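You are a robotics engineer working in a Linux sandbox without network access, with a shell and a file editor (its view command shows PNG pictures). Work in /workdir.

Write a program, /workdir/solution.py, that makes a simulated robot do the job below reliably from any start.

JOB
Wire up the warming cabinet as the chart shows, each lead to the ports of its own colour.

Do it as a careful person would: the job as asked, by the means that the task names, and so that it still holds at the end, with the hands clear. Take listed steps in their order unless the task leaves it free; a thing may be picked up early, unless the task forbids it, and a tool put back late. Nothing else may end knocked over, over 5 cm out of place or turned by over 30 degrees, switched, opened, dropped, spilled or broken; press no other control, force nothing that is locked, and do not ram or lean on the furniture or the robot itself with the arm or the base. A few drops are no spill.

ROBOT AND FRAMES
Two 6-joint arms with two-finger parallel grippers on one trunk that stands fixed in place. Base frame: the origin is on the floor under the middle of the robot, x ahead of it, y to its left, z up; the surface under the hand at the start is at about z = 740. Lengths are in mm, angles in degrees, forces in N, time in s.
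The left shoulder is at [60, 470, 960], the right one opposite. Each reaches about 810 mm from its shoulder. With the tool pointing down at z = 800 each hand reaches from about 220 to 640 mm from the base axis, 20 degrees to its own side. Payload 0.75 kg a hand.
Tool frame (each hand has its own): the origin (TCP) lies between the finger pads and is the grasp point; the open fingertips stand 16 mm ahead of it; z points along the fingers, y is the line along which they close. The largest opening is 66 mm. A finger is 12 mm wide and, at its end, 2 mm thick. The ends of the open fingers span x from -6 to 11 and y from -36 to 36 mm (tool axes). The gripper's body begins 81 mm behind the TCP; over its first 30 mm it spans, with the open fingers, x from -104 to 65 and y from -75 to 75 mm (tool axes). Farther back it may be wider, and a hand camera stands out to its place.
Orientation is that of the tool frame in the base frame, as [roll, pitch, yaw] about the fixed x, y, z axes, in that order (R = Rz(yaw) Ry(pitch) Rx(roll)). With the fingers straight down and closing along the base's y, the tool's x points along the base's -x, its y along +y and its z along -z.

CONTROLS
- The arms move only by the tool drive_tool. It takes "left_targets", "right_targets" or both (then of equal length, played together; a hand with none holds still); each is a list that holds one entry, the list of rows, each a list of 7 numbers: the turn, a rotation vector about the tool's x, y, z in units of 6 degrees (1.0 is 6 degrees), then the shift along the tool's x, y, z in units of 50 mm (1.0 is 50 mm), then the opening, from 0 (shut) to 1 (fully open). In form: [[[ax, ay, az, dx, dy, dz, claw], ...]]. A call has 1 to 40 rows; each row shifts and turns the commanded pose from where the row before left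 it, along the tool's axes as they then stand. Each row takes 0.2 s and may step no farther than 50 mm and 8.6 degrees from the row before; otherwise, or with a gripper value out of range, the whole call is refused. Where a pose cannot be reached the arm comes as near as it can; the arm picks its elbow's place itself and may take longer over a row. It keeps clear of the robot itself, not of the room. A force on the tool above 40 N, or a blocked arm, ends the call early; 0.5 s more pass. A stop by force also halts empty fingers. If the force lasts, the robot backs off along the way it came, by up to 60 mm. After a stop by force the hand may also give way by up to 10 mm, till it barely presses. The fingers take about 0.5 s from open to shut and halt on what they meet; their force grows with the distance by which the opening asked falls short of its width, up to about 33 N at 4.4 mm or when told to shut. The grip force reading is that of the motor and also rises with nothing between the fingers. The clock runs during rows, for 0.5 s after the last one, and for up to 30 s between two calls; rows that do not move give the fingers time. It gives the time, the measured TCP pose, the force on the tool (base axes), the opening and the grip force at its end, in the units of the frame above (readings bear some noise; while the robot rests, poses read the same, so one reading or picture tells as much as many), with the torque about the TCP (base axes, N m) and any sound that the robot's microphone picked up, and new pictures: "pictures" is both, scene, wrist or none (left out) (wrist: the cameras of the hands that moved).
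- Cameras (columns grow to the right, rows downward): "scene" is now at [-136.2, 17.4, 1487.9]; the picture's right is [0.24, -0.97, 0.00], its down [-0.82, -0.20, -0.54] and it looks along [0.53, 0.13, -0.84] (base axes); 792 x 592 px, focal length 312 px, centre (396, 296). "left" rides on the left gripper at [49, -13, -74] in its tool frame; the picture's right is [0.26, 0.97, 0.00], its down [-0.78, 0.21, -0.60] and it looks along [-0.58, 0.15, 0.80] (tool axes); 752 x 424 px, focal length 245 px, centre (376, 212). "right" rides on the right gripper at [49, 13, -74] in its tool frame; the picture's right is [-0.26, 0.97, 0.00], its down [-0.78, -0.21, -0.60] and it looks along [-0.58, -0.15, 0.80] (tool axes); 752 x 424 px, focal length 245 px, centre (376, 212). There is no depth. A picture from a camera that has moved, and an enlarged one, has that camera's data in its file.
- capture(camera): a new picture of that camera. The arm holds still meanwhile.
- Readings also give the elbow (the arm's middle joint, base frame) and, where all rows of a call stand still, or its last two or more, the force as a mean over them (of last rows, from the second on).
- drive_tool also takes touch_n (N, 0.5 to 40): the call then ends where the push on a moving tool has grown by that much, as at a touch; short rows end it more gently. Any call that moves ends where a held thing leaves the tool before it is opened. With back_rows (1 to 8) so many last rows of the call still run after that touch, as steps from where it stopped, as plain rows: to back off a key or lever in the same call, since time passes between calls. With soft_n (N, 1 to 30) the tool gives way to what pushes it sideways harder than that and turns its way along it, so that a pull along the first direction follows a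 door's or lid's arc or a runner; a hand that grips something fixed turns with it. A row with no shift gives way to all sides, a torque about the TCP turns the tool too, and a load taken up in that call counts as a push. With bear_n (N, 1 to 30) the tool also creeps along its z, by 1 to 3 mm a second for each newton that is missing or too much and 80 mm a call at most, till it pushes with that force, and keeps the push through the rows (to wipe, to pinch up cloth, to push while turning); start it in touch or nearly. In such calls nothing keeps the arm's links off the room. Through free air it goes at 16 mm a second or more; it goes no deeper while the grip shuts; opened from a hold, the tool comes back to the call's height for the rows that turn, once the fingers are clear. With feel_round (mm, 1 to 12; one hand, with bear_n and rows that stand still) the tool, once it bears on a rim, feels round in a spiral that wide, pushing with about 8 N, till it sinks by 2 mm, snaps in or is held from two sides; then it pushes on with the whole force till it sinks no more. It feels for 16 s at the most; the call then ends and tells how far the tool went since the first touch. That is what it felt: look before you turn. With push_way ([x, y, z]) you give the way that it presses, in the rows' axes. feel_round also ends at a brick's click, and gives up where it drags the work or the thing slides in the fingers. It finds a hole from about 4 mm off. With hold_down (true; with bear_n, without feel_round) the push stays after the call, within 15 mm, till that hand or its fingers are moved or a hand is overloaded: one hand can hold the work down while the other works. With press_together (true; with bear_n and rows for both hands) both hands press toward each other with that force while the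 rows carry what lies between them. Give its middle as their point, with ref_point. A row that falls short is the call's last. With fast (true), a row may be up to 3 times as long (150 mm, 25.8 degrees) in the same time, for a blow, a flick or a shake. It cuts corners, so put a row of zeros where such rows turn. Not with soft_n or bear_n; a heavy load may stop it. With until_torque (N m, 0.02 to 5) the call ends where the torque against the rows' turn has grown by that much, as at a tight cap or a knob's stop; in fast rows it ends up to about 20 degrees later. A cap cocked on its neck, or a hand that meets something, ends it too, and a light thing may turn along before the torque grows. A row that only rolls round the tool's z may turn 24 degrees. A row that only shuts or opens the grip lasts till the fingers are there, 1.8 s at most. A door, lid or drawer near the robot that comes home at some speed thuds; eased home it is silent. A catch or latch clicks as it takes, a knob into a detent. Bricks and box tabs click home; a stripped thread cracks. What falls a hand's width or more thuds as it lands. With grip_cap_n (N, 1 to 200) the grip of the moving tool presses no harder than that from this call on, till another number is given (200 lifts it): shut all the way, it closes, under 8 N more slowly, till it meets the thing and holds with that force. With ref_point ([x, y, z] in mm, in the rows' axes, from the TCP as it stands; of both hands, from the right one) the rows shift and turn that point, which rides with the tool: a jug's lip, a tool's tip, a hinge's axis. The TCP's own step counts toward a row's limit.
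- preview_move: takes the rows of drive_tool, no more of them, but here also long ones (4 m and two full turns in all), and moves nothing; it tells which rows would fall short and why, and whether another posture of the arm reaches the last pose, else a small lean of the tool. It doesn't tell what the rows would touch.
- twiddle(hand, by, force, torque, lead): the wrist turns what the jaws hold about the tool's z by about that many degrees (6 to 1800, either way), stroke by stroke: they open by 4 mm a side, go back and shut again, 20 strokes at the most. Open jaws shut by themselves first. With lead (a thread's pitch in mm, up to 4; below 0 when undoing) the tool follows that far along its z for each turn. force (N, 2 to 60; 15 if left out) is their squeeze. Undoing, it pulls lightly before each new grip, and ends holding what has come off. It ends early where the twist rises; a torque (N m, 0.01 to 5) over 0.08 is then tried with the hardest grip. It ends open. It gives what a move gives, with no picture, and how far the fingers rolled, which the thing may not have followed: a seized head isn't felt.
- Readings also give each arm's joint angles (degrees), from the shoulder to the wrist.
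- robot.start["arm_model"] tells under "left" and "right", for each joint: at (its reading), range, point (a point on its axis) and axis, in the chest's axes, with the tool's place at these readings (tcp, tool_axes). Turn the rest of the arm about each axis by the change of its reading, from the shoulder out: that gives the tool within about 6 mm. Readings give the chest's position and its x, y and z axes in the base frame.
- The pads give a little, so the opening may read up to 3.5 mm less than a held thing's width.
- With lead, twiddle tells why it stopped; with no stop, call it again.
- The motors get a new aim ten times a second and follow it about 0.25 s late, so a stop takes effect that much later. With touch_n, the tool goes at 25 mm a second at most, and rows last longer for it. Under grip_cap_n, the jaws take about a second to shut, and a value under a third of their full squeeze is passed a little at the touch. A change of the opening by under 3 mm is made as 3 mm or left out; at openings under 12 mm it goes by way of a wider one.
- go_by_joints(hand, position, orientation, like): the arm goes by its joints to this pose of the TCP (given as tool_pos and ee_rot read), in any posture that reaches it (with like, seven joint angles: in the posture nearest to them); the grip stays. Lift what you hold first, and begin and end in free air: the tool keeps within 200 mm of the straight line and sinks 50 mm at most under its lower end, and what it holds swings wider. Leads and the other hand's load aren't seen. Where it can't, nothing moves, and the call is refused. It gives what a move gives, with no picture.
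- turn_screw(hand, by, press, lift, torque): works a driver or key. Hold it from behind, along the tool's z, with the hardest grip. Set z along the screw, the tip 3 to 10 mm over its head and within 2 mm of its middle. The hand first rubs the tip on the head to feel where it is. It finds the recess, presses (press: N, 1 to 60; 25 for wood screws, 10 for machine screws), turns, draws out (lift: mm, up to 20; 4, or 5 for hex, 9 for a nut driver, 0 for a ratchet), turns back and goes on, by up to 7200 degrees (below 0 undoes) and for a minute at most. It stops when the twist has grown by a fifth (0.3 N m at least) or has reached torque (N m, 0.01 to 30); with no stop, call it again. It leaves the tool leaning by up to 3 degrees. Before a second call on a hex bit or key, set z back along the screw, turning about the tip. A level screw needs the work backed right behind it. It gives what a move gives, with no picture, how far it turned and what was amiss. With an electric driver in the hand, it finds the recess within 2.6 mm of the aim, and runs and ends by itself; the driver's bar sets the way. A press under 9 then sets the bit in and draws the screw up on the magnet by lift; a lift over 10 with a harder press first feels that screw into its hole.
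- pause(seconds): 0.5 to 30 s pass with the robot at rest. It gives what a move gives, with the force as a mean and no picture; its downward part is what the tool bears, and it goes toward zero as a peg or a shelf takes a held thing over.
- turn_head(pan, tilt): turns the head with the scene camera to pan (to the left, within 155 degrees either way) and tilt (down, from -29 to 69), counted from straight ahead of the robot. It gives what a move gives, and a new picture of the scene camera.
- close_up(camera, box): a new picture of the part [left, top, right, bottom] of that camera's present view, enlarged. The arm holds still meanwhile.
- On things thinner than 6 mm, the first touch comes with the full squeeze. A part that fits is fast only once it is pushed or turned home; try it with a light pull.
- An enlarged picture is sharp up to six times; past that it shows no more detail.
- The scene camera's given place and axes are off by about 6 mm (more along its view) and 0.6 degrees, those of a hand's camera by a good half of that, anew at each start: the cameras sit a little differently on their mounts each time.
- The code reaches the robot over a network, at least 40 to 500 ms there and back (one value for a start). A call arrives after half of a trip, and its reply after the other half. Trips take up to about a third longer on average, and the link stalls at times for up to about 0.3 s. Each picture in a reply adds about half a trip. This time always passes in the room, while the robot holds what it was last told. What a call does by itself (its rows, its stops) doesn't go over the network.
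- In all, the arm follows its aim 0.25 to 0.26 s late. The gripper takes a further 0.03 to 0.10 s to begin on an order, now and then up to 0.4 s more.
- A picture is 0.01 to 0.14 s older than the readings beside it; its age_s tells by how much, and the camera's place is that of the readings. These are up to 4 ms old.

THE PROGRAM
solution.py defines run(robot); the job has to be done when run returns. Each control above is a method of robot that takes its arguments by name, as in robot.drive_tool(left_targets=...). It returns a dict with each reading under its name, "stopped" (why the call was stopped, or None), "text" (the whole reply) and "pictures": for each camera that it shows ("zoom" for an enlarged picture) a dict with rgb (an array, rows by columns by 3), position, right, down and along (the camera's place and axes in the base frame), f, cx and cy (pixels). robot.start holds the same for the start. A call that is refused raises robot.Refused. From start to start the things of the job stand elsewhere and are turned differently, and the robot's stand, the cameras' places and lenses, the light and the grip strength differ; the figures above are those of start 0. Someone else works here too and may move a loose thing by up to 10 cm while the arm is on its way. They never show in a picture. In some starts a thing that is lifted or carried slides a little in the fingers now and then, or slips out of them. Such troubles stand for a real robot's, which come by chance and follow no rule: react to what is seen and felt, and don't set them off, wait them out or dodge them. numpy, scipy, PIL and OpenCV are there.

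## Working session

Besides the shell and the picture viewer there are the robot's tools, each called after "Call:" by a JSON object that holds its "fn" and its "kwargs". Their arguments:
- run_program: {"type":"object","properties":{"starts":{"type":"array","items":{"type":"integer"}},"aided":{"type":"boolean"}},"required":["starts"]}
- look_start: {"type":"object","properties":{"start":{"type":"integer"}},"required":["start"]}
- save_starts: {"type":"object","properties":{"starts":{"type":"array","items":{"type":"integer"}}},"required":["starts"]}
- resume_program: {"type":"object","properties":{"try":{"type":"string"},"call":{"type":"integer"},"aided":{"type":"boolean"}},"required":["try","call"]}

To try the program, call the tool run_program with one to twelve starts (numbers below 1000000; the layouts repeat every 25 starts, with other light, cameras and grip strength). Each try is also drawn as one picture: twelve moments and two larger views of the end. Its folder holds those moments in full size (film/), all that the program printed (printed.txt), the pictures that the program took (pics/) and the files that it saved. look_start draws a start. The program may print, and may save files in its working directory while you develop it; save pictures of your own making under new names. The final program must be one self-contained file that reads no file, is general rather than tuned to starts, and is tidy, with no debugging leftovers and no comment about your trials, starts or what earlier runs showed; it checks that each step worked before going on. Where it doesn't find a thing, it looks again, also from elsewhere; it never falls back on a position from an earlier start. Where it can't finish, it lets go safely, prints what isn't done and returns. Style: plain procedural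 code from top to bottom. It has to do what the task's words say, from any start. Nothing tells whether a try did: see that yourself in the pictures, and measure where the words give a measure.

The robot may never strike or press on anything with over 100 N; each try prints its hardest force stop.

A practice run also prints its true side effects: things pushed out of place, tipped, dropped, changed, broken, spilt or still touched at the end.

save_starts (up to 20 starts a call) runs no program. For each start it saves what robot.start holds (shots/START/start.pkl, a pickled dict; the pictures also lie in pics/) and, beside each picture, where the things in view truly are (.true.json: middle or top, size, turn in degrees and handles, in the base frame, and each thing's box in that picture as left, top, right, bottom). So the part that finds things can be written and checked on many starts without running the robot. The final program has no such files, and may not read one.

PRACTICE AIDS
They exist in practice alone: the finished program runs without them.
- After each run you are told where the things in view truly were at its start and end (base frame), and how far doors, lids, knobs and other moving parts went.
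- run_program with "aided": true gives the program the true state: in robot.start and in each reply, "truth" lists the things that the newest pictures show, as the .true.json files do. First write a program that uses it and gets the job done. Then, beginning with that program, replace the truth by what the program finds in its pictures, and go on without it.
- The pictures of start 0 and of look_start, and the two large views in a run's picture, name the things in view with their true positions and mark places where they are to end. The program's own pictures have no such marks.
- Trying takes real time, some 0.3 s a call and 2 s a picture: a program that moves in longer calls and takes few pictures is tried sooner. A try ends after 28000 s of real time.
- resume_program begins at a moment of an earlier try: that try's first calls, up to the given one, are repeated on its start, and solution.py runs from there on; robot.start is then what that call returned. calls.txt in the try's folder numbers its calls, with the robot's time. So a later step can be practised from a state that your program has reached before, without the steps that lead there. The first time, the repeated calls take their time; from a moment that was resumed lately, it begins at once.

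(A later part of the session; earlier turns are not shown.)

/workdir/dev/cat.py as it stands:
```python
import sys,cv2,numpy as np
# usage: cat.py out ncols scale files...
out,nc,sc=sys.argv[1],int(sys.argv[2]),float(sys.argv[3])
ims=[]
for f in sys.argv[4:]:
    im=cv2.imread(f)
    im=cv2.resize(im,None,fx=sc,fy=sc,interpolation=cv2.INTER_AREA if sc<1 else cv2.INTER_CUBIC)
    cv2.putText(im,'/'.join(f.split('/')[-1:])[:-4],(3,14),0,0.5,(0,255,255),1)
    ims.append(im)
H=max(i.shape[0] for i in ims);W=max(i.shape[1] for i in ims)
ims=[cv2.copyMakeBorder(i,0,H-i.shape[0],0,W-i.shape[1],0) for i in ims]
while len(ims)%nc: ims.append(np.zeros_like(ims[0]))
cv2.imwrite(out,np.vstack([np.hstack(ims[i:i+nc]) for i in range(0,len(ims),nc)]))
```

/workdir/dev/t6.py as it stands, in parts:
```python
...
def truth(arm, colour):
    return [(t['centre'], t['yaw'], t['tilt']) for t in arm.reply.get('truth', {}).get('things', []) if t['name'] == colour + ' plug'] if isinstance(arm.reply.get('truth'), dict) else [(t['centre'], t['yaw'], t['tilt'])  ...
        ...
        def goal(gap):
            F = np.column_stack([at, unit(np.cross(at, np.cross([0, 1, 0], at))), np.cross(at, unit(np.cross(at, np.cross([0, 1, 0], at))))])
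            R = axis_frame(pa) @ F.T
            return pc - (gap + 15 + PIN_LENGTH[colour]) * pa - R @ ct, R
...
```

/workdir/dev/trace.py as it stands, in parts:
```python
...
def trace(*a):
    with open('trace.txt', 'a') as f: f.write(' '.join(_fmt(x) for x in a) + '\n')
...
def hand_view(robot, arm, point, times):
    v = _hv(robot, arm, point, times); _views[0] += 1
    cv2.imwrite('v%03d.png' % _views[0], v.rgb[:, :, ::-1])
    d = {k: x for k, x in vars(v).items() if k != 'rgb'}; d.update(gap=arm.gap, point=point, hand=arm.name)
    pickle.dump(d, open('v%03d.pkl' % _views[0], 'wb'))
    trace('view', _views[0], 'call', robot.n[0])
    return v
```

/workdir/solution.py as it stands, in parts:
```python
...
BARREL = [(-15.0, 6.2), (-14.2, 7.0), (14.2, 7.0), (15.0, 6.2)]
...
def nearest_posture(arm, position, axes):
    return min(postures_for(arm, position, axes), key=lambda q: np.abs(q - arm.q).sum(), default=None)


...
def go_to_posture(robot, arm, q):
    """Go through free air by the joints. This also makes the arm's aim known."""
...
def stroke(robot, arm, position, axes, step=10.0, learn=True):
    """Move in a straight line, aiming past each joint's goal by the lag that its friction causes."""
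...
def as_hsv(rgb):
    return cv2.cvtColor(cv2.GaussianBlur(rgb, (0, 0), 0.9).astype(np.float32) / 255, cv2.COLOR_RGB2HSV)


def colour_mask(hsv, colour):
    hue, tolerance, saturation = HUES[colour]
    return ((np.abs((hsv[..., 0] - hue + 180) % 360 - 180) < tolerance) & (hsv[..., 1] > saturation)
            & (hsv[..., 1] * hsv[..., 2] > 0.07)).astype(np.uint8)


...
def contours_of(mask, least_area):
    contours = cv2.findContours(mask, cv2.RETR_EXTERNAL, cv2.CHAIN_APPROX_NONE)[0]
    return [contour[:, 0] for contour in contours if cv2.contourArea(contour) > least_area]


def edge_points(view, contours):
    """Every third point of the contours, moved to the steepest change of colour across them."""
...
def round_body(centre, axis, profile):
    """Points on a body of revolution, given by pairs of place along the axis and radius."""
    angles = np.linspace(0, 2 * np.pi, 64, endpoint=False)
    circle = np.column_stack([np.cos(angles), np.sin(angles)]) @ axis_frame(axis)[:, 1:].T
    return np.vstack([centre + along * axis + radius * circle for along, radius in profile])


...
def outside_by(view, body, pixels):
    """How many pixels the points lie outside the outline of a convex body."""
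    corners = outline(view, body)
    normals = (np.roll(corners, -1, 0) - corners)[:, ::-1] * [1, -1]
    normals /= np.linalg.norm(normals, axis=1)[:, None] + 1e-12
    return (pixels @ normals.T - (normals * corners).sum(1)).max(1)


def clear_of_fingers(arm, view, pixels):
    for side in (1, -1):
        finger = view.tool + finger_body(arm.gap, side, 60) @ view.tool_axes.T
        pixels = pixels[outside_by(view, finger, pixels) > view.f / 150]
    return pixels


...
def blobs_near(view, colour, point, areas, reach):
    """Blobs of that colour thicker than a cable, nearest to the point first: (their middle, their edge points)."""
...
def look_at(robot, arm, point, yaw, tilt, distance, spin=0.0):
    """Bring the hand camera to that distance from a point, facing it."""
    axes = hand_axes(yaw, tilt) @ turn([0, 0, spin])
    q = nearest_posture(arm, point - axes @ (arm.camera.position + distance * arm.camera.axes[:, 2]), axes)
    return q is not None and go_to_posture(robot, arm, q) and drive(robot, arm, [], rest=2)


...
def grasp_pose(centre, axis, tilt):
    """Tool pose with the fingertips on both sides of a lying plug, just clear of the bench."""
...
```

```bash
cd /workdir && cat src/f_cal.py src/g_pick.py dev/trace.py dev/t6.py; ls runs/010_start0; cat runs/010_start0/trace.txt
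```

```text
# ------------------------------------------------------------- calibration

def calibrate_camera(robot, arm):
    """Find the camera's place on the hand from how it sees the open fingertips against the bench."""
    set_gap(robot, arm, FULL_GAP)
    for y, tilt in ((220, -10), (300, -5), (140, -12), (380, -10)):
        go_to_posture(robot, arm, nearest_posture(arm, np.array([320.0, y * arm.side, 930.0]), hand_axes(0, tilt)))
        position, axes = tool_pose(arm)
        view = hand_view(robot, arm, position + axes @ [3, 0, 14], 2.6)
        view.position, view.axes = arm.given_camera, arm.camera.axes
        value = as_hsv(view.rgb)[..., 2]
        dark = (value < 0.55 * np.median(value[:120, 250:500])).astype(np.uint8)
        edges = edge_points(view, contours_of(cv2.morphologyEx(dark, cv2.MORPH_OPEN, disc(5)), 3000))
        fingers = [finger_body(arm.gap, side, 30) for side in (1, -1)]
        tips = [edges[np.linalg.norm(edges - project(view, finger[0]), axis=1) < 0.17 * view.f] for finger in fingers]
        if min(len(tip) for tip in tips) < 40:
            continue

        def misses(shift):
            return np.concatenate([outside_by(view, finger + shift, tip) for finger, tip in zip(fingers, tips)])

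        shift = robust_fit(misses, np.zeros(3), (20, 6, 2, 0.7))
        good = np.abs(misses(shift)) < 1.5
        trace("camera", arm.name, shift, good[:len(tips[0])].mean(), good[len(tips[0]):].mean())
        if min(good[:len(tips[0])].mean(), good[len(tips[0]):].mean()) > 0.6 and np.linalg.norm(shift) < 16:
            arm.camera.position = arm.given_camera - shift
            return True
    return False


def port_pose(arm, ports, index):
    """Centre and inward axis of a port, as this arm has measured it or else as the head has."""
    x = arm.ports.get(index, np.append(ports[index].centre, ports[index].yaw))
    return x[:3], heading(x[3])


def sight_ports(arm, view, ports, reach):
    """Measure the whole rings of empty ports in a picture and keep them for the calibration."""
    seen = []
    for index, port in enumerate(ports):
        centre, axis = port_pose(arm, ports, index)
        if port.filled or np.any(np.abs(project(view, centre)[0] - view.rgb.shape[1::-1] / np.array(2.0)) > [450, 300]):
            continue
        for middle, pixels in blobs_near(view, port.colour, centre, (200, 1100), reach):
            pixels = clear_of_fingers(arm, view, pixels)
            if len(pixels) < 30:
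                continue
            guess = view.position + ray(view, middle) * np.linalg.norm(centre - view.position)
            at, normal, agreeing = fit_round_body(view, pixels, RING, guess, axis, [0.01, 0.01, 0.01, 0.1, 0.1])
            trace("ring", index, at, yaw_pitch(normal), agreeing)
            if agreeing > 0.8 * 2 * math.pi * RING_RADIUS * (1 + normal @ ray(view, middle)) / 2 \
                    and angle_between(normal, axis) < 15 and np.linalg.norm(at - centre) < reach:
                arm.sightings.append((view.q, index, view.axes.T @ (at - view.position), view.axes.T @ normal))
                seen.append(index)
                break
    return seen


def fit_joint_offsets(arm, ports):
    """The joint offsets and port poses that best explain all sightings of this arm."""
    indices = sorted({sighting[1] for sighting in arm.sightings})
    rough = np.array([np.append(ports[index].centre, ports[index].yaw) for index in indices])

    def residuals(x):
        poses = x[6:].reshape(-1, 4)
        out = [x[:6] / [1.0, 1.0, 1.0, 5.0, 5.0, 5.0], ((poses - rough) / [12.0, 12.0, 4.0, 1.5]).ravel(),
               (poses[:, 2] - poses[:, 2].mean()) / 1.0]
        for q, index, centre, normal in arm.sightings:
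            position, axes, _ = chain(arm, q + x[:6])
            camera_axes = axes @ arm.camera.axes
            pose = poses[indices.index(index)]
            miss = camera_axes.T @ (pose[:3] - position - axes @ arm.camera.position) - centre
            out.append((miss - 0.7 * (miss @ unit(centre)) * unit(centre)) / 0.3)
            out.append(np.degrees(camera_axes.T @ heading(pose[3]) - normal) / 1.5)
        return np.concatenate(out)

    guess = [arm.ports.get(index, pose) for index, pose in zip(indices, rough)]
    fit = least_squares(residuals, np.r_[arm.offset, np.ravel(guess)], loss="soft_l1", f_scale=2.0, max_nfev=20)
    arm.offset = fit.x[:6]
    arm.ports = dict(zip(indices, fit.x[6:].reshape(-1, 4)))
    trace("offsets", arm.name, arm.offset, len(arm.sightings), np.sqrt(np.mean(fit.fun ** 2)), arm.ports)


def look_at(robot, arm, point, yaw, tilt, distance, spin=0.0):
    """Bring the hand camera to that distance from a point, facing it."""
    axes = hand_axes(yaw, tilt) @ turn([0, 0, spin])
    q = nearest_posture(arm, point - axes @ (arm.camera.position + distance * arm.camera.axes[:, 2]), axes)
    return q is not None and go_to_posture(robot, arm, q) and drive(robot, arm, [], rest=2)


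def calibrate_joints(robot, arm, ports):
    """Look at the ports on the arm's own side from several postures."""
    own = sorted(range(len(ports)), key=lambda index: -arm.side * ports[index].centre[1])
    views = 0
    for index, yaw, tilt, spin in ((1, -10, 10, 0), (1, -35, 30, 0), (1, 25, 25, 0), (0, 0, 35, 0),
                                   (2, -15, 35, 0), (1, -10, 10, 25), (0, -20, 15, 0), (2, -30, 15, 0)):
        centre = port_pose(arm, ports, own[index])[0]
        if views < 6 and look_at(robot, arm, centre, yaw * arm.side, tilt, 215.0, spin * arm.side):
            if sight_ports(arm, hand_view(robot, arm, centre, 2.5), ports, 55.0):
                views += 1
                fit_joint_offsets(arm, ports)
    return views >= 4


# ----------------------------------------------------------- taking a plug

def grasp_pose(centre, axis, tilt):
    """Tool pose with the fingertips on both sides of a lying plug, just clear of the bench."""
    axes = hand_axes(yaw_pitch(axis)[0], tilt)
    lowest = centre[2] - PLUG_RADIUS + 0.8
    tip_z = lowest + 5 * math.sin(math.radians(tilt))
    grip = FINGERTIP - [0, 0, (centre[2] - tip_z) / math.cos(math.radians(tilt))]
    return centre - 2.0 * axis - axes @ grip, axes


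def measure_lying_plug(robot, arm, colour, centre, axis, reach):
    """Centre and axis of the plug that lies near the expected place, or None."""
    view = hand_view(robot, arm, centre, 2.8)
    for middle, pixels in blobs_near(view, colour, centre, (220, 900), reach):
        pixels = clear_of_fingers(arm, view, pixels)
        if len(pixels) < 30:
            continue
        guess = at_height(view, ray(view, middle), centre[2])
        at, way, agreeing = fit_round_body(view, pixels, BARREL, guess, axis, [0.01, 0.01, 0.05, 0.02, 0.3])
        trace("lying", at, yaw_pitch(way), agreeing)
        if agreeing > 45 and abs(at[2] - BENCH_Z - PLUG_RADIUS) < 12 and angle_between(way, axis) < 35:
            return at, way
    return None


import pickle
np.set_printoptions(precision=2, suppress=True, linewidth=220)
def _fmt(a):
    if isinstance(a, (float, np.floating)): return '%.2f' % a
    if isinstance(a, (list, tuple)) and a and isinstance(a[0], (float, np.floating)): return str(np.array(a))
    return str(a).replace('array', '').replace('\n', ' ')
def trace(*a):
    with open('trace.txt', 'a') as f: f.write(' '.join(_fmt(x) for x in a) + '\n')
class Spy:
    def __init__(s, robot): s.__dict__['r'] = robot; s.__dict__['n'] = [0]
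    def __getattr__(s, k):
        v = getattr(s.r, k)
        if k in ('start', 'Refused'): return v
        def call(**kw):
            out = v(**kw); s.n[0] += 1
            extra = [l for l in out['text'].split('\n') if not l.startswith(('t:', 'left_', 'right_', 'chest', 'head pan', 'left joints', 'right joints')) and 'times; it has' not in l]
            if extra or out['stopped']: trace('   #%d' % s.n[0], k, out.get('t'), extra, out['stopped'])
            return out
        return call
_hv = hand_view
_views = [0]
def hand_view(robot, arm, point, times):
    v = _hv(robot, arm, point, times); _views[0] += 1
    cv2.imwrite('v%03d.png' % _views[0], v.rgb[:, :, ::-1])
    d = {k: x for k, x in vars(v).items() if k != 'rgb'}; d.update(gap=arm.gap, point=point, hand=arm.name)
    pickle.dump(d, open('v%03d.pkl' % _views[0], 'wb'))
    trace('view', _views[0], 'call', robot.n[0])
    return v
def setup(robot, names=("left", "right")):
    arms = [make_arm(robot.start, name) for name in ("left", "right")]
    for arm in arms:
        if arm.name in names: calibrate_camera(robot, arm)
        park(robot, arm)
    head = as_view(robot.turn_head(pan=0, tilt=52)["pictures"]["scene"])
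    ports, plugs, masks = survey(robot, head)
    ports.sort(key=lambda p: -p.centre[1])
    for arm in arms:
        if arm.name in names: calibrate_joints(robot, arm, ports); park(robot, arm)
    return arms, ports, plugs
def truth(arm, colour):
    return [(t['centre'], t['yaw'], t['tilt']) for t in arm.reply.get('truth', {}).get('things', []) if t['name'] == colour + ' plug'] if isinstance(arm.reply.get('truth'), dict) else [(t['centre'], t['yaw'], t['tilt']) for t in arm.reply.get('truth', []) if t['name'] == colour + ' plug']
def run(robot):
    robot = Spy(robot)
    arms, ports, plugs = setup(robot, ("left",))
    arm = arms[0]
    for colour, index, tilt in (("green", 4, 30), ("orange", 2, 40), ("blue", 3, 22)):
        plug = max((p for p in plugs if p.colour == colour), key=lambda p: p.centre[1])
        p, R = grasp_pose(plug.centre, plug.axis, tilt)
        go_to_posture(robot, arm, nearest_posture(arm, p + [0, 0, 120], R))
        set_gap(robot, arm, 66)
        stroke(robot, arm, p + [0, 0, 45], R, 20)
        c, a = measure_lying_plug(robot, arm, colour, plug.centre, plug.axis, 25)
        p, R = grasp_pose(c, a, tilt)
        set_gap(robot, arm, 26)
        trace('pre', settle(robot, arm, p + [0, 0, 18], R, FINGERTIP, 1.5), arm.q)
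        trace('at', settle(robot, arm, p, R, FINGERTIP, 0.8), arm.force)
        hand_view(robot, arm, c, 2.8)
        set_gap(robot, arm, 0)
        trace('gap', arm.gap, arm.reply['left_finger_force'])
        pp, RR = tool_pose(arm); ct, at = RR.T @ (c - pp), RR.T @ a
        stroke(robot, arm, p + [0, 0, 40], R)
        pc, pa = port_pose(arm, ports, index)
        def inhand():
            pp, RR = tool_pose(arm)
            v = hand_view(robot, arm, pp + RR @ ct, 3.5)
            middle, px = blobs_near(v, colour, pp + RR @ ct, (150, 1500), 20)[0]
            px = clear_of_fingers(arm, v, px)
            c2, a2, ag = fit_round_body(v, px, BARREL, v.tool + v.tool_axes @ ct, v.tool_axes @ at, [.05, .05, .05, .05, .05])
            c2, a2 = v.tool_axes.T @ (c2 - v.tool), v.tool_axes.T @ a2
            trace('inhand', c2, yaw_pitch(-a2), ag, 'was', ct, yaw_pitch(-at))
            return c2, a2
        ct, at = inhand()
        def goal(gap):
            F = np.column_stack([at, unit(np.cross(at, np.cross([0, 1, 0], at))), np.cross(at, unit(np.cross(at, np.cross([0, 1, 0], at))))])
            R = axis_frame(pa) @ F.T
            return pc - (gap + 15 + PIN_LENGTH[colour]) * pa - R @ ct, R
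        p, R = goal(25)
        go_to_posture(robot, arm, nearest_posture(arm, p, R))
        trace('q', arm.q)
        ct, at = inhand()
        tip = ct + at * (15 + PIN_LENGTH[colour])
        trace('stand', settle(robot, arm, *goal(12), tip, 1.0))
        ct, at = inhand()
        trace('near', settle(robot, arm, *goal(3), tip, 0.5))
        inhand()
        for gap in (0, -3, -6, -9, -12, -15, -18, -21, -24, -27, -30):
            q0 = joints_for(arm, *goal(gap + 3), arm.q); q1 = joints_for(arm, *goal(gap), arm.q)
            ok = drive(robot, arm, [arm.aim + q1 - q0])
            pp, RR = tool_pose(arm)
            trace(gap, 'tip', pp + RR @ tip - pc, yaw_pitch(RR @ at), 'F', arm.force, arm.gap)
            if gap in (-9, -18): inhand()
            if not ok or 'click' in arm.reply['text']: break
        inhand()
        stroke(robot, arm, *tool_pose(arm), learn=False)
        set_gap(robot, arm, 26)
        pp, RR = tool_pose(arm)
        stroke(robot, arm, pp + [-25, 0, 45], RR)
        set_gap(robot, arm, 66)
        hand_view(robot, arm, pc, 3)
        go_to_posture(robot, arm, nearest_posture(arm, pp + [-50, 0, 100], RR))
calls.txt
film
film.png
pics
printed.txt
solution.py
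trace.txt
v001.pkl
v001.png
v002.pkl
v002.png
v003.pkl
v003.png
v004.pkl
v004.png
v005.pkl
v005.png
v006.pkl
v006.png
v007.pkl
v007.png
v008.pkl
v008.png
v009.pkl
v009.png
v010.pkl
v010.png
view 1 call 3
camera left [ 2.64 -3.01 -2.49] 1.00 0.76
view 2 call 12
ring 1 [491.15 224.44 774.58] [ 2.3  -2.88] 73.88
ring 2 [494.13 174.56 773.6 ] [ 2.14 -3.32] 74.40
offsets left [ 0.26 -0.13  0.2  -1.55 -2.36 -0.73] 2 0.23 {1: ([501.95, 216.54, 780.28,   0.1 ]), 2: ([502.99, 166.6 , 779.96,   0.02])}
view 3 call 15
ring 1 [503.15 217.35 779.08] [-0.02 -0.46] 76.62
ring 2 [503.93 167.15 779.07] [ 0.27 -0.73] 73.65
ring 3 [504.31 117.1  779.24] [ 0.17 -0.7 ] 70.18
offsets left [ 0.19  0.04 -0.32 -1.49 -2.01 -1.24] 5 0.39 {1: ([504.68, 215.5 , 780.28,  -0.19]), 2: ([505.18, 165.32, 780.13,  -0.15]), 3: ([505.34, 115.25, 780.04,  -0.12])}
view 4 call 18
ring 1 [504.23 216.6  780.9 ] [ 0.32 -0.59] 72.58
ring 2 [504.75 166.99 780.85] [ 0.22 -0.67] 75.50
offsets left [ 0.32  0.25 -0.34 -1.98 -2.47 -0.71] 7 0.45 {1: ([506.04, 214.79, 780.04,  -0.07]), 2: ([506.33, 164.84, 780.13,  -0.06]), 3: ([506.36, 114.84, 779.83,  -0.1 ])}
view 5 call 21
ring 0 [508.47 369.72 780.75] [-0.2   0.04] 80.73
offsets left [ 0.37  0.17 -0.18 -1.99 -2.53 -0.5 ] 8 0.44 {0: ([507.36, 369.88, 780.21,  -0.06]), 1: ([505.36, 215.08, 779.88,   0.03]), 2: ([505.76, 165.12, 780.01,   0.03]), 3: ([505.87, 115.19, 779.77,  -0.03])}
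view 6 call 24
ring 1 [505.58 213.92 781.01] [0.33 0.44] 82.59
ring 2 [506.32 164.15 781.28] [ 0.11 -0.14] 81.03
ring 3 [506.97 114.17 781.58] [-0.11 -0.02] 79.29
offsets left [ 0.72 -0.23  0.65 -1.82 -2.73  0.37] 11 0.62 {0: ([500.72, 370.98, 777.46,   0.15]), 1: ([500.01, 216.06, 778.25,   0.49]), 2: ([500.92, 166.17, 778.63,   0.44]), 3: ([502.14, 116.16, 778.87,   0.26])}
view 7 call 27
ring 1 [499.73 215.7  778.77] [ 0.47 -0.62] 71.53
ring 2 [501.14 165.35 778.39] [ 0.51 -0.85] 69.65
ring 3 [501.65 115.39 778.92] [ 0.62 -0.81] 69.27
offsets left [ 0.75 -0.15  0.52 -1.92 -2.7   0.54] 14 0.62 {0: ([501.5 , 370.41, 777.78,   0.17]), 1: ([500.48, 215.53, 778.51,   0.53]), 2: ([501.45, 165.61, 778.86,   0.5 ]), 3: ([502.5 , 115.43, 779.08,   0.39])}
view 8 call 33
lying [438.26  63.5  746.35] [ 3.44 -3.67] 66.30
pre [-0.52  0.03 -0.76] [ 55.73  45.21  81.04 -36.39  46.83  85.47]
at [ 0.06  1.24 -0.93] [ 1.4 -5.1  7.7]
view 9 call 42
gap 12.60 33.30
view 10 call 45
```

```bash
cd /workdir && python dev/cat.py /tmp/m.png 2 1.0 runs/010_start0/v008.png runs/010_start0/v009.png runs/010_start0/v010.png runs/010_start0/v007.png
```

```text
(no output)
```

View /tmp/m.png

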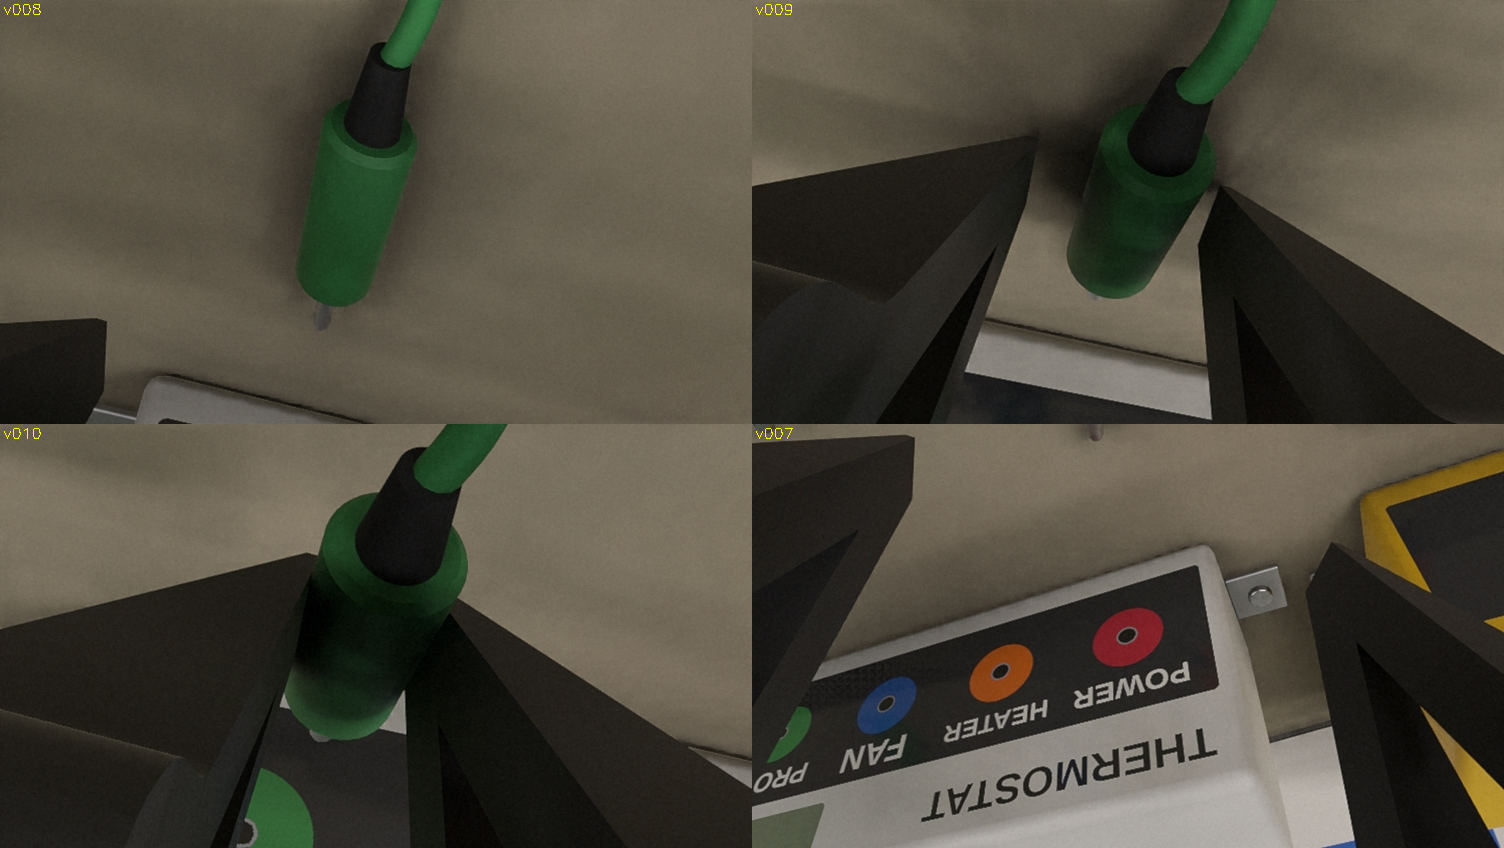

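```bash
cd /workdir && cat dev/vis0.py | head -30; cat > /tmp/px.py <<'E'
import cv2, numpy as np
im=cv2.imread('runs/010_start0/v010.png')[:,:,::-1]
b=cv2.GaussianBlur(im,(0,0),1.5)
for p in [(340,100),(400,175),(380,200),(370,220),(350,250),(340,290),(320,190),(250,200),(460,260),(400,120),(360,350),(280,380)]:
    print(p,b[p[1],p[0]], im[p[1]-3:p[1]+4,p[0]-3:p[0]+4].std((0,1)).round(1))
g=(im.astype(np.float32)/255)**0.45*255
cv2.imwrite('/tmp/m.png',cv2.resize(g.astype(np.uint8)[:,:,::-1],None,fx=2,fy=2,interpolation=cv2.INTER_CUBIC))
E
python /tmp/px.py
```

```text
import numpy as np,cv2,json
from scipy.optimize import least_squares
from scipy.ndimage import map_coordinates, gaussian_filter1d
from scipy.spatial.transform import Rotation as Rot
HUES={'red':(351,14),'orange':(24,12),'blue':(218,18),'green':(135,28)}
def load(p):
    c=json.load(open(p+'.json')); c={k:np.array(v) if isinstance(v,list) else v for k,v in c.items()}
    c['rgb']=cv2.imread(p+'.png')[:,:,::-1].copy(); return c
def axes(c): return Rot.from_matrix(np.array([c['right'],c['down'],c['along']]).T).as_matrix()
def mask(rgb,col):
    hsv=cv2.cvtColor(cv2.GaussianBlur(rgb,(0,0),0.8).astype(np.float32)/255,cv2.COLOR_RGB2HSV)
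    h,w=HUES[col]
    return ((np.abs((hsv[...,0]-h+180)%360-180)<w)&(hsv[...,1]>(0.55 if col=='orange' else 0.38))&(hsv[...,1]*hsv[...,2]>0.07)).astype(np.uint8)
def edges(rgb,cnt,reach=4):
    p=gaussian_filter1d(cnt.astype(float),2.5,axis=0,mode='wrap')
    t=np.roll(p,-2,0)-np.roll(p,2,0); t/=np.linalg.norm(t,axis=1)[:,None]+1e-9
    n=np.c_[t[:,1],-t[:,0]]
    if cv2.contourArea(cnt.astype(np.float32),True)<0:n=-n
    s=np.arange(-reach,reach+.01,.25)
    xy=p[:,None]+n[:,None]*s[None,:,None]
    im=cv2.GaussianBlur(rgb.astype(np.float32),(0,0),0.6)
    pr=cv2.remap(im,xy[...,0].astype(np.float32),xy[...,1].astype(np.float32),cv2.INTER_LINEAR,borderMode=cv2.BORDER_REPLICATE)
    d=pr[:,:4].mean(1)-pr[:,-4:].mean(1)
    a=np.einsum('ijk,ik->ij',pr,d)
    g=np.maximum(-np.diff(a,axis=1),0); g=np.maximum(g-0.4*g.max(1,keepdims=True),0)
    off=(g*(s[1:]-.125)).sum(1)/(g.sum(1)+1e-9)
    q=p+n*off[:,None]
    ok=(q[:,0]>3)&(q[:,1]>3)&(q[:,0]<rgb.shape[1]-4)&(q[:,1]<rgb.shape[0]-4)
    return q[ok]+0.5,n[ok]
def blobs(rgb,col,amin=200):
(340, 100) [30 65 32] [2.1 2.9 2.3]
(400, 175) [14 29 12] [2.6 2.6 2.4]
(380, 200) [11 21 11] [1.6 1.8 1.9]
(370, 220) [11 22 12] [1.8 1.8 1.8]
(350, 250) [15 27 15] [1.8 1.8 1.7]
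(340, 290) [22 40 22] [1.8 2.9 2.4]
(320, 190) [1 2 1] [0.8 1.3 1.1]
(250, 200) [31 29 23] [1.8 1.8 1.8]
(460, 260) [10 12  7] [1.9 1.9 2. ]
(400, 120) [18 18 17] [1.7 1.8 2. ]
(360, 350) [36 35 34] [1.8 2.  2. ]
(280, 380) [49 95 51] [1.8 2.  2. ]
```

View /tmp/m.png

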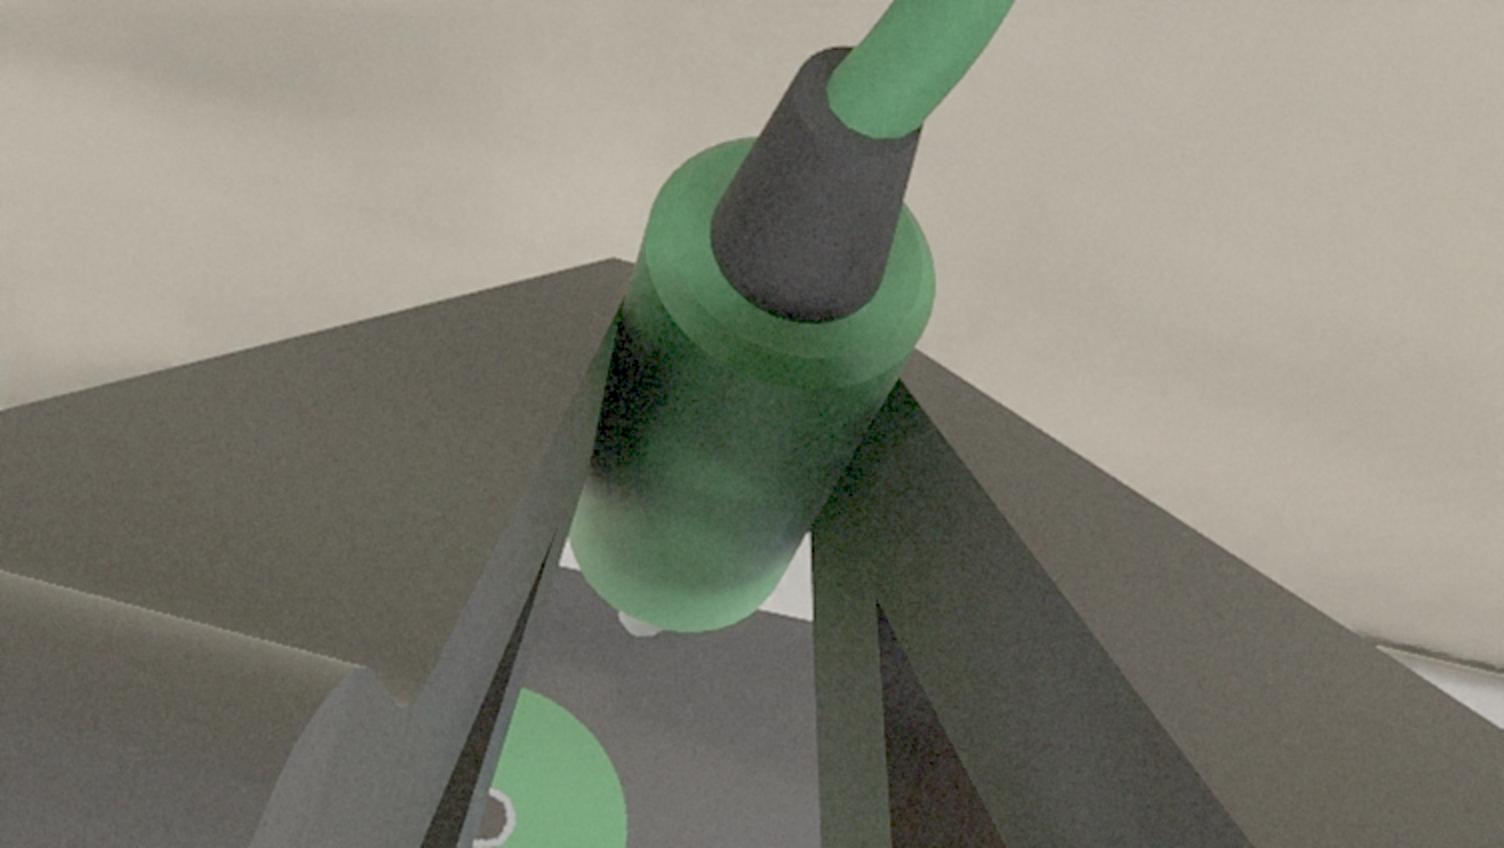

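```bash
cd /workdir && python - <<'E'
s=open('dev/t6.py').read()
s=s.replace("""            middle, px = blobs_near(v, colour, pp + RR @ ct, (150, 1500), 20)[0]
            px = clear_of_fingers(arm, v, px)
""","""            px = edge_points(v, contours_of(colour_mask(as_hsv(v.rgb), colour), 200))
            px = px[np.abs(outside_by(v, round_body(v.tool + v.tool_axes @ ct, v.tool_axes @ at, BARREL), px)) < 25]
""")
s=s.replace("""        p, R = grasp_pose(plug.centre, plug.axis, tilt)
""","""        look_at(robot, arm, plug.centre, 0, -30, 150)
        hand_view(robot, arm, plug.centre, 4)
        trace('truth', truth(arm, colour))
        p, R = grasp_pose(plug.centre, plug.axis, tilt)
""",1)
s=s.replace("""        go_to_posture(robot, arm, nearest_posture(arm, p, R))
        trace('q', arm.q)""","""        p, R = goal(40)
        trace('carry', stroke(robot, arm, p, R, 15))
        trace('q', arm.q)""")
open('dev/t6.py','w').write(s)
E
cat src/[a-g]_*.py dev/trace.py dev/t6.py > solution.py
```

```text
(no output)
```

Call:
{"fn": "run_program", "kwargs": {"starts": [0], "aided": true}}

```text
start 0: the program ran to its end; ended at 208 s after 174 calls; force stops 1, the hardest at 40 N; side effects: none; picture: runs/011_start0/film.png
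truly, at the start (base frame, mm): red lead middle [343.0, 389.0, 743.0]; red plug middle [434.0, 474.0, 747.0], turned -87.0 degrees; red plug middle [442.0, 314.0, 747.0], turned -87.0 degrees; orange lead middle [257.0, 52.0, 742.0]; orange plug middle [414.0, 233.0, 747.0], turned -105.0 degrees; orange plug middle [306.0, -183.0, 747.0], turned -105.0 degrees; blue lead middle [288.0, -25.0, 743.0]; blue plug middle [374.0, 134.0, 747.0], turned -88.0 degrees; blue plug middle [388.0, -186.0, 747.0], turned -88.0 degrees; green lead middle [390.0, -30.0, 749.0]; green plug middle [432.0, 64.0, 747.0], turned -87.0 degrees
truly, at the end (base frame, mm): red lead middle [343.0, 389.0, 743.0]; red plug middle [434.0, 474.0, 747.0], turned -87.0 degrees; red plug middle [442.0, 314.0, 747.0], turned -87.0 degrees; orange lead middle [267.0, 26.0, 740.0]; orange plug middle [469.0, 156.0, 747.0], turned -108.0 degrees; orange plug middle [306.0, -183.0, 747.0], turned -104.0 degrees; blue lead middle [334.0, -25.0, 743.0]; blue plug middle [469.0, 107.0, 747.0], turned -99.0 degrees; blue plug middle [388.0, -186.0, 747.0], turned -88.0 degrees; green lead middle [405.0, -18.0, 756.0]; green plug middle [471.0, 67.0, 777.0], turned -94.0 degrees; wiring chart middle [730.0, 330.0, 873.0], turned -85.0 degrees
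```

```bash
cd /workdir && tail -n +30 runs/011_start0/trace.txt | cut -c1-250
```

```text
truth [([432.0, 64.0, 747.0], -87.0, 90)]
view 9 call 34
lying [437.31  63.74 746.71] [ 3.44 -2.8 ] 65.37
pre [-0.47  0.25 -1.05] [ 55.72  44.99  81.38 -36.3   46.49  85.36]
at [ 0.36  0.7  -1.  ] [ 1.8 -4.7 11.4]
view 10 call 43
gap 12.60 33.10
view 11 call 46
inhand [ 1.91  0.13 13.16] [  0.66 -31.03] 33.08 was [ 1.05  2.25 15.26] [ -0.54 -33.01]
carry True
q [ 56.53  41.73  85.48 -38.3   44.96  85.58]
view 12 call 48
inhand [ 1.86  0.14 13.23] [  0.63 -30.8 ] 33.09 was [ 1.91  0.13 13.16] [  0.66 -31.03]
stand [-0.16 -0.23  0.81]
view 13 call 51
inhand [ 2.63  0.62 14.57] [ -2.28 -38.29] 27.11 was [ 1.86  0.14 13.23] [  0.63 -30.8 ]
near [0.07 0.14 1.31]
view 14 call 58
inhand [-1.7   1.63 27.82] [  1.48 -29.2 ] 14.20 was [ 2.63  0.62 14.57] [ -2.28 -38.29]
0 tip [-2.83 -0.19  2.09] [-0.06 -0.1 ] F [-7.2  9.2  3.4] 12.60
-3 tip [-0.89 -0.81  1.63] [-0.05 -0.08] F [-7.   9.2  3.7] 12.60
-6 tip [ 2.39 -0.32  2.1 ] [-0.04 -0.05] F [-6.9  9.2  3.3] 12.60
-9 tip [ 4.03 -0.66  2.3 ] [-0.1  -0.13] F [-8.4 10.3  3.9] 12.60
view 15 call 63
inhand [-4.84  3.37 34.11] [ -1.27 -17.92] 14.69 was [ 2.63  0.62 14.57] [ -2.28 -38.29]
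-12 tip [ 5.03 -2.75  1.11] [-0.43 -0.2 ] F [-9.8  8.5  3.3] 12.60
-15 tip [ 6.88 -3.73  0.51] [-0.38 -0.28] F [-13.   12.4   5.1] 12.60
-18 tip [ 7.5  -4.06  0.41] [-0.17 -0.54] F [-18.9  15.9   6.9] 12.60
view 16 call 67
inhand [ 2.86  1.02 15.09] [ -4.79 -40.06] 20.23 was [ 2.63  0.62 14.57] [ -2.28 -38.29]
-21 tip [ 7.8  -4.21 -0.11] [-0.03 -0.8 ] F [-20.9  17.3   7.7] 12.60
-24 tip [ 8.93 -4.43 -3.01] [-0.1  -0.98] F [-22.9  16.4   7. ] 12.60
-27 tip [ 9.59 -4.54 -4.64] [-0.03 -1.25] F [-26.1  19.4   8.7] 12.20
-30 tip [ 9.8  -4.59 -4.97] [ 0.1 -1.5] F [-30.5  22.6   9.8] 12.20
view 17 call 72
inhand [ 2.8   1.02 14.79] [ -4.93 -30.89] 17.99 was [ 2.63  0.62 14.57] [ -2.28 -38.29]
view 18 call 77
view 19 call 81
truth [([414.0, 233.0, 747.0], -105.0, 90), ([306.0, -183.0, 747.0], -105.0, 90)]
view 20 call 85
lying [421.22 231.99 746.96] [-13.82  -1.7 ] 59.13
pre [-0.52  0.94  0.96] [  41.12   26.38  129.12 -122.49   23.95  148.23]
at [-0.08  0.25 -0.2 ] [ 2.5 -0.9  5.3]
view 21 call 93
gap 12.60 33.20
view 22 call 96
inhand [ 1.24  0.12 14.71] [ -0.02 -40.1 ] 36.21 was [ 1.91  0.32 14.29] [ -0.32 -41.73]
carry True
q [ 51.08  32.15 111.04 -71.68  34.35 115.44]
view 23 call 98
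inhand [ 0.92 -0.35 14.03] [  2.8  -37.03] 32.76 was [ 1.24  0.12 14.71] [ -0.02 -40.1 ]
stand [ 0.29 -0.87  0.24]
view 24 call 104
inhand [ 0.53  0.47 13.98] [ -1.72 -34.37] 23.25 was [ 0.92 -0.35 14.03] [  2.8  -37.03]
near [-0.44 -0.32  0.01]
view 25 call 107
inhand [-0.    0.29 11.95] [ -1.03 -27.16] 20.74 was [ 0.53  0.47 13.98] [ -1.72 -34.37]
0 tip [-0.22 -2.32 -1.32] [ 0.59 -0.05] F [-6.5  6.5  3.6] 12.60
-3 tip [ 1.18 -3.3  -0.78] [ 0.59 -0.11] F [-10.1   8.    4.2] 12.60
-6 tip [ 1.27 -4.62 -2.69] [ 0.5  -0.39] F [-16.   10.2   5. ] 12.60
-9 tip [ 1.49 -6.2  -5.13] [ 0.18 -0.73] F [-17.7   9.5   5.1] 12.60
view 26 call 112
inhand [ 0.07  0.38 12.44] [ -1.32 -28.68] 23.01 was [ 0.53  0.47 13.98] [ -1.72 -34.37]
-12 tip [ 1.7  -7.21 -6.42] [ 0.13 -1.  ] F [-24.3  11.8   7.1] 12.60
-15 tip [ 1.61 -8.67 -8.53] [ 0.09 -1.27] F [-28.9  12.6   8.3] 12.60
-18 tip [ 1.6  -9.41 -9.91] [-0.04 -1.45] F [-33.3  12.7  10.2] 12.60
view 27 call 116
inhand [ 1.48 -0.2  14.82] [  1.78 -41.36] 28.79 was [ 0.53  0.47 13.98] [ -1.72 -34.37]
-21 tip [  2.02 -10.38 -12.12] [-0.08 -1.72] F [-34.7  14.3   9.6] 12.60
-24 tip [  3.79 -10.52 -15.34] [-0.15 -1.97] F [-31.4   9.7   4.6] 11.90
-27 tip [  3.77 -10.67 -15.98] [-0.25 -2.06] F [-36.2  14.1   6.7] 11.90
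   #120 drive_tool 144.80 ['stops so far: 1, the hardest at 40 N', 'stopped in row 2 (left hand): the force on the tool passed its limit at 40 N (the readings are from after the stop); the commanded pose is now the measured one'] stopped in row 2 (le
-30 tip [  4.62 -10.92 -18.2 ] [-0.04 -2.33] F [ 2.1 -1.8 -0.8] 11.90
view 28 call 121
inhand [-2.31  0.97 23.47] [ -1.82 -14.39] 27.53 was [ 0.53  0.47 13.98] [ -1.72 -34.37]
   #122 drive_tool 146.60 ['stops so far: 1, the hardest at 40 N'] None
   #123 drive_tool 147.90 ['stops so far: 1, the hardest at 40 N'] None
   #124 drive_tool 150.20 ['stops so far: 1, the hardest at 40 N'] None
   #125 drive_tool 151.60 ['stops so far: 1, the hardest at 40 N'] None
view 29 call 126
   #127 go_by_joints 153.20 ['stops so far: 1, the hardest at 40 N'] None
   #128 go_by_joints 155.30 ['stops so far: 1, the hardest at 40 N'] None
   #129 drive_tool 156.50 ['stops so far: 1, the hardest at 40 N'] None
view 30 call 130
truth [([374.0, 134.0, 747.0], -88.0, 90), ([388.0, -186.0, 747.0], -88.0, 90)]
   #131 go_by_joints 158.90 ['stops so far: 1, the hardest at 40 N'] None
   #132 drive_tool 160.00 ['stops so far: 1, the hardest at 40 N'] None
   #133 drive_tool 161.80 ['stops so far: 1, the hardest at 40 N'] None
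view 31 call 134
lying [380.75 133.52 746.7 ] [ 3.36 -3.62] 69.66
   #135 drive_tool 163.80 ['stops so far: 1, the hardest at 40 N'] None
   #136 drive_tool 165.40 ['stops so far: 1, the hardest at 40 N'] None
pre [ 0.67 -0.65  1.21] [ 53.98  32.96 103.57 -31.45  38.43  83.64]
   #137 drive_tool 166.80 ['stops so far: 1, the hardest at 40 N'] None
at [ 0.43  0.64 -0.3 ] [-5.7  7.8  6.3]
view 32 call 138
   #139 drive_tool 168.70 ['stops so far: 1, the hardest at 40 N'] None
gap 12.60 33.10
   #140 drive_tool 170.50 ['stops so far: 1, the hardest at 40 N'] None
view 33 call 141
inhand [ 1.03  0.12 12.86] [  0.04 -23.12] 35.35 was [ 0.94  0.96 13.64] [ -0.11 -25.7 ]
   #142 drive_tool 172.80 ['stops so far: 1, the hardest at 40 N'] None
carry True
q [ 49.68  37.63  90.62 -26.    42.95  70.09]
view 34 call 143
inhand [ 1.02  0.14 12.87] [  0.   -23.05] 35.34 was [ 1.03  0.12 12.86] [  0.04 -23.12]
   #144 drive_tool 174.90 ['stops so far: 1, the hardest at 40 N'] None
   #145 drive_tool 176.10 ['stops so far: 1, the hardest at 40 N'] None
   #146 drive_tool 177.30 ['stops so far: 1, the hardest at 40 N'] None
stand [0.31 0.38 0.43]
view 35 call 147
inhand [ 1.24  0.12 13.41] [  0.05 -26.3 ] 25.60 was [ 1.02  0.14 12.87] [  0.   -23.05]
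   #148 drive_tool 179.00 ['stops so far: 1, the hardest at 40 N'] None
   #149 drive_tool 180.20 ['stops so far: 1, the hardest at 40 N'] None
   #150 drive_tool 181.40 ['stops so far: 1, the hardest at 40 N'] None
   #151 drive_tool 182.60 ['stops so far: 1, the hardest at 40 N'] None
   #152 drive_tool 183.80 ['stops so far: 1, the hardest at 40 N'] None
   #153 drive_tool 185.00 ['stops so far: 1, the hardest at 40 N'] None
near [ 0.18  0.15 -0.22]
view 36 call 154
inhand [ 1.22  0.31 13.26] [ -1.06 -25.79] 25.22 was [ 1.24  0.12 13.41] [  0.05 -26.3 ]
   #155 drive_tool 186.70 ['stops so far: 1, the hardest at 40 N'] None
0 tip [-1.44 -2.9   3.03] [ 0.17 -0.13] F [-8.2  8.1  2.6] 12.60
   #156 drive_tool 187.90 ['stops so far: 1, the hardest at 40 N'] None
-3 tip [ 0.09 -4.02  2.31] [ 0.08 -0.21] F [-10.7   9.2   2.8] 12.60
   #157 drive_tool 189.30 ['stops so far: 1, the hardest at 40 N'] None
-6 tip [-0.07 -4.98  1.52] [ 0.15 -0.58] F [-15.3  11.4   4.1] 12.60
   #158 drive_tool 190.40 ['stops so far: 1, the hardest at 40 N'] None
-9 tip [-0.04 -6.48 -0.04] [ 0.2  -0.86] F [-19.5  12.4   4.5] 12.60
view 37 call 159
inhand [ 1.06  0.12 12.75] [ -0.05 -22.71] 32.77 was [ 1.24  0.12 13.41] [  0.05 -26.3 ]
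   #160 drive_tool 192.10 ['stops so far: 1, the hardest at 40 N'] None
-12 tip [ 0.08 -7.43 -1.69] [ 0.16 -1.14] F [-22.3  13.2   5.1] 12.60
   #161 drive_tool 193.30 ['stops so far: 1, the hardest at 40 N'] None
-15 tip [ 0.19 -8.79 -3.64] [ 0.12 -1.43] F [-24.   14.9   4.9] 12.60
   #162 drive_tool 194.50 ['stops so far: 1, the hardest at 40 N'] None
-18 tip [ 0.7  -9.76 -6.  ] [ 0.02 -1.7 ] F [-25.9  14.7   3.6] 12.60
view 38 call 163
inhand [ 1.75  0.71 14.1 ] [ -3.65 -26.36] 22.76 was [ 1.24  0.12 13.41] [  0.05 -26.3 ]
   #164 drive_tool 196.20 ['stops so far: 1, the hardest at 40 N'] None
-21 tip [ 2.13 -9.73 -9.96] [-0.1  -1.98] F [-26.2  15.3   1.4] 11.90
   #165 drive_tool 197.40 ['stops so far: 1, the hardest at 40 N'] None
-24 tip [  2.77  -9.82 -10.92] [-0.05 -2.26] F [-29.3  16.1   1.6] 11.90
   #166 drive_tool 198.70 ['stops so far: 1, the hardest at 40 N'] None
-27 tip [  3.89  -9.9  -13.02] [-0.09 -2.45] F [-30.1  14.7   1.9] 11.90
   #167 drive_tool 199.80 ['stops so far: 1, the hardest at 40 N'] None
-30 tip [  5.42  -9.92 -14.71] [-0.04 -2.63] F [-32.2  16.7   1.4] 11.90
view 39 call 168
inhand [ 0.8  -0.61 14.39] [ 4.28 -6.67] 10.34 was [ 1.24  0.12 13.41] [  0.05 -26.3 ]
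   #169 drive_tool 201.60 ['stops so far: 1, the hardest at 40 N'] None
   #170 drive_tool 203.00 ['stops so far: 1, the hardest at 40 N'] None
   #171 drive_tool 205.20 ['stops so far: 1, the hardest at 40 N'] None
   #172 drive_tool 206.60 ['stops so far: 1, the hardest at 40 N'] None
view 40 call 173
   #174 go_by_joints 208.20 ['stops so far: 1, the hardest at 40 N'] None
```

View /workdir/runs/011_start0/film.png

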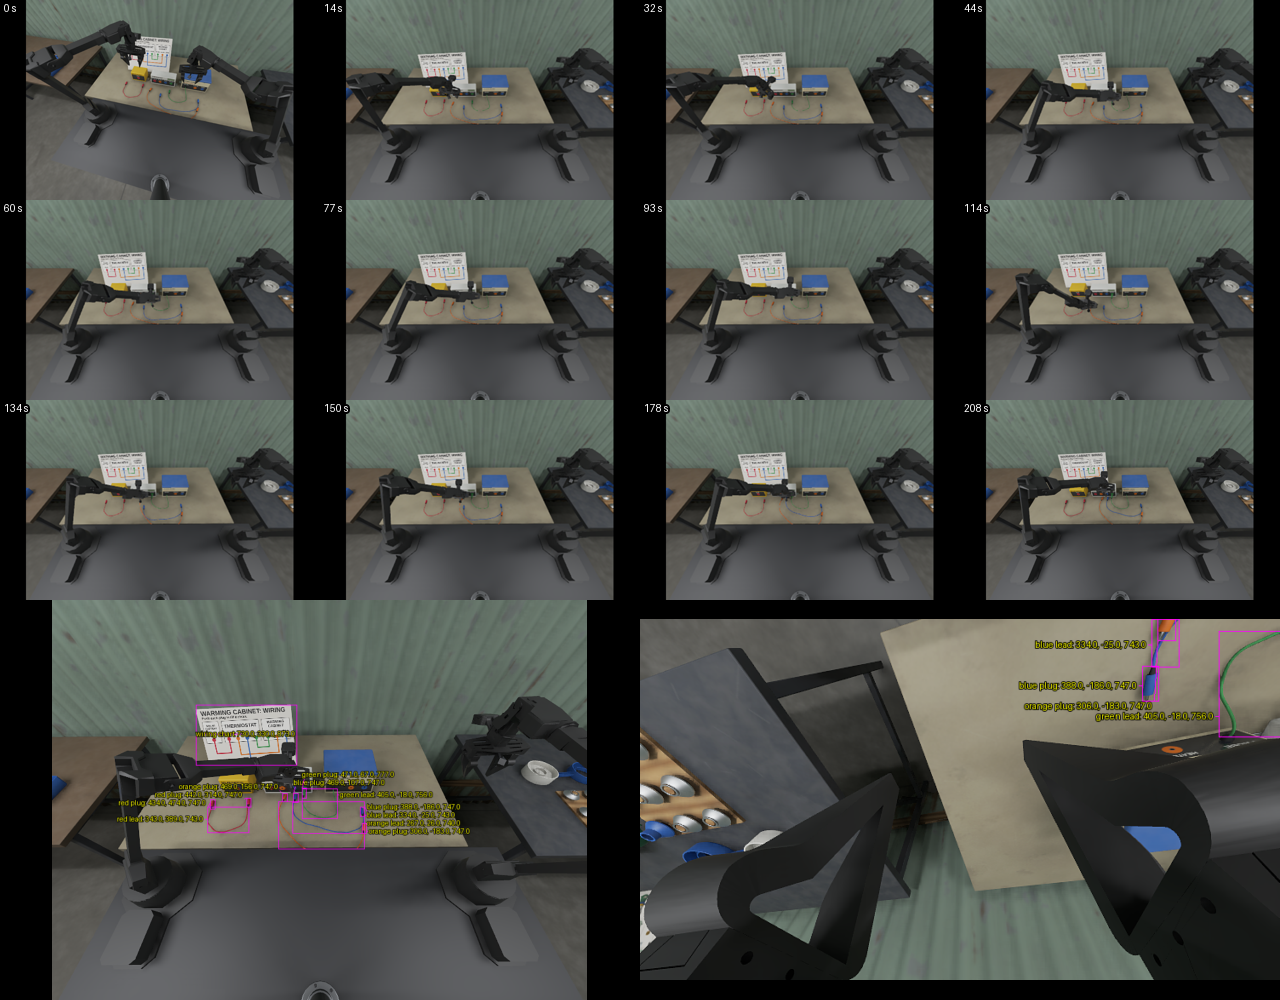

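```bash
cd /workdir/runs/011_start0 && python ../../dev/cat.py /tmp/m.png 3 0.8 v008.png v012.png v013.png v014.png v015.png v016.png v017.png v018.png v019.png v023.png v024.png v025.png && python ../../dev/cat.py /tmp/m2.png 3 0.8 v026.png v027.png v028.png v029.png v030.png v034.png v035.png v036.png v037.png v038.png v039.png v040.png
```

```text
(no output)
```

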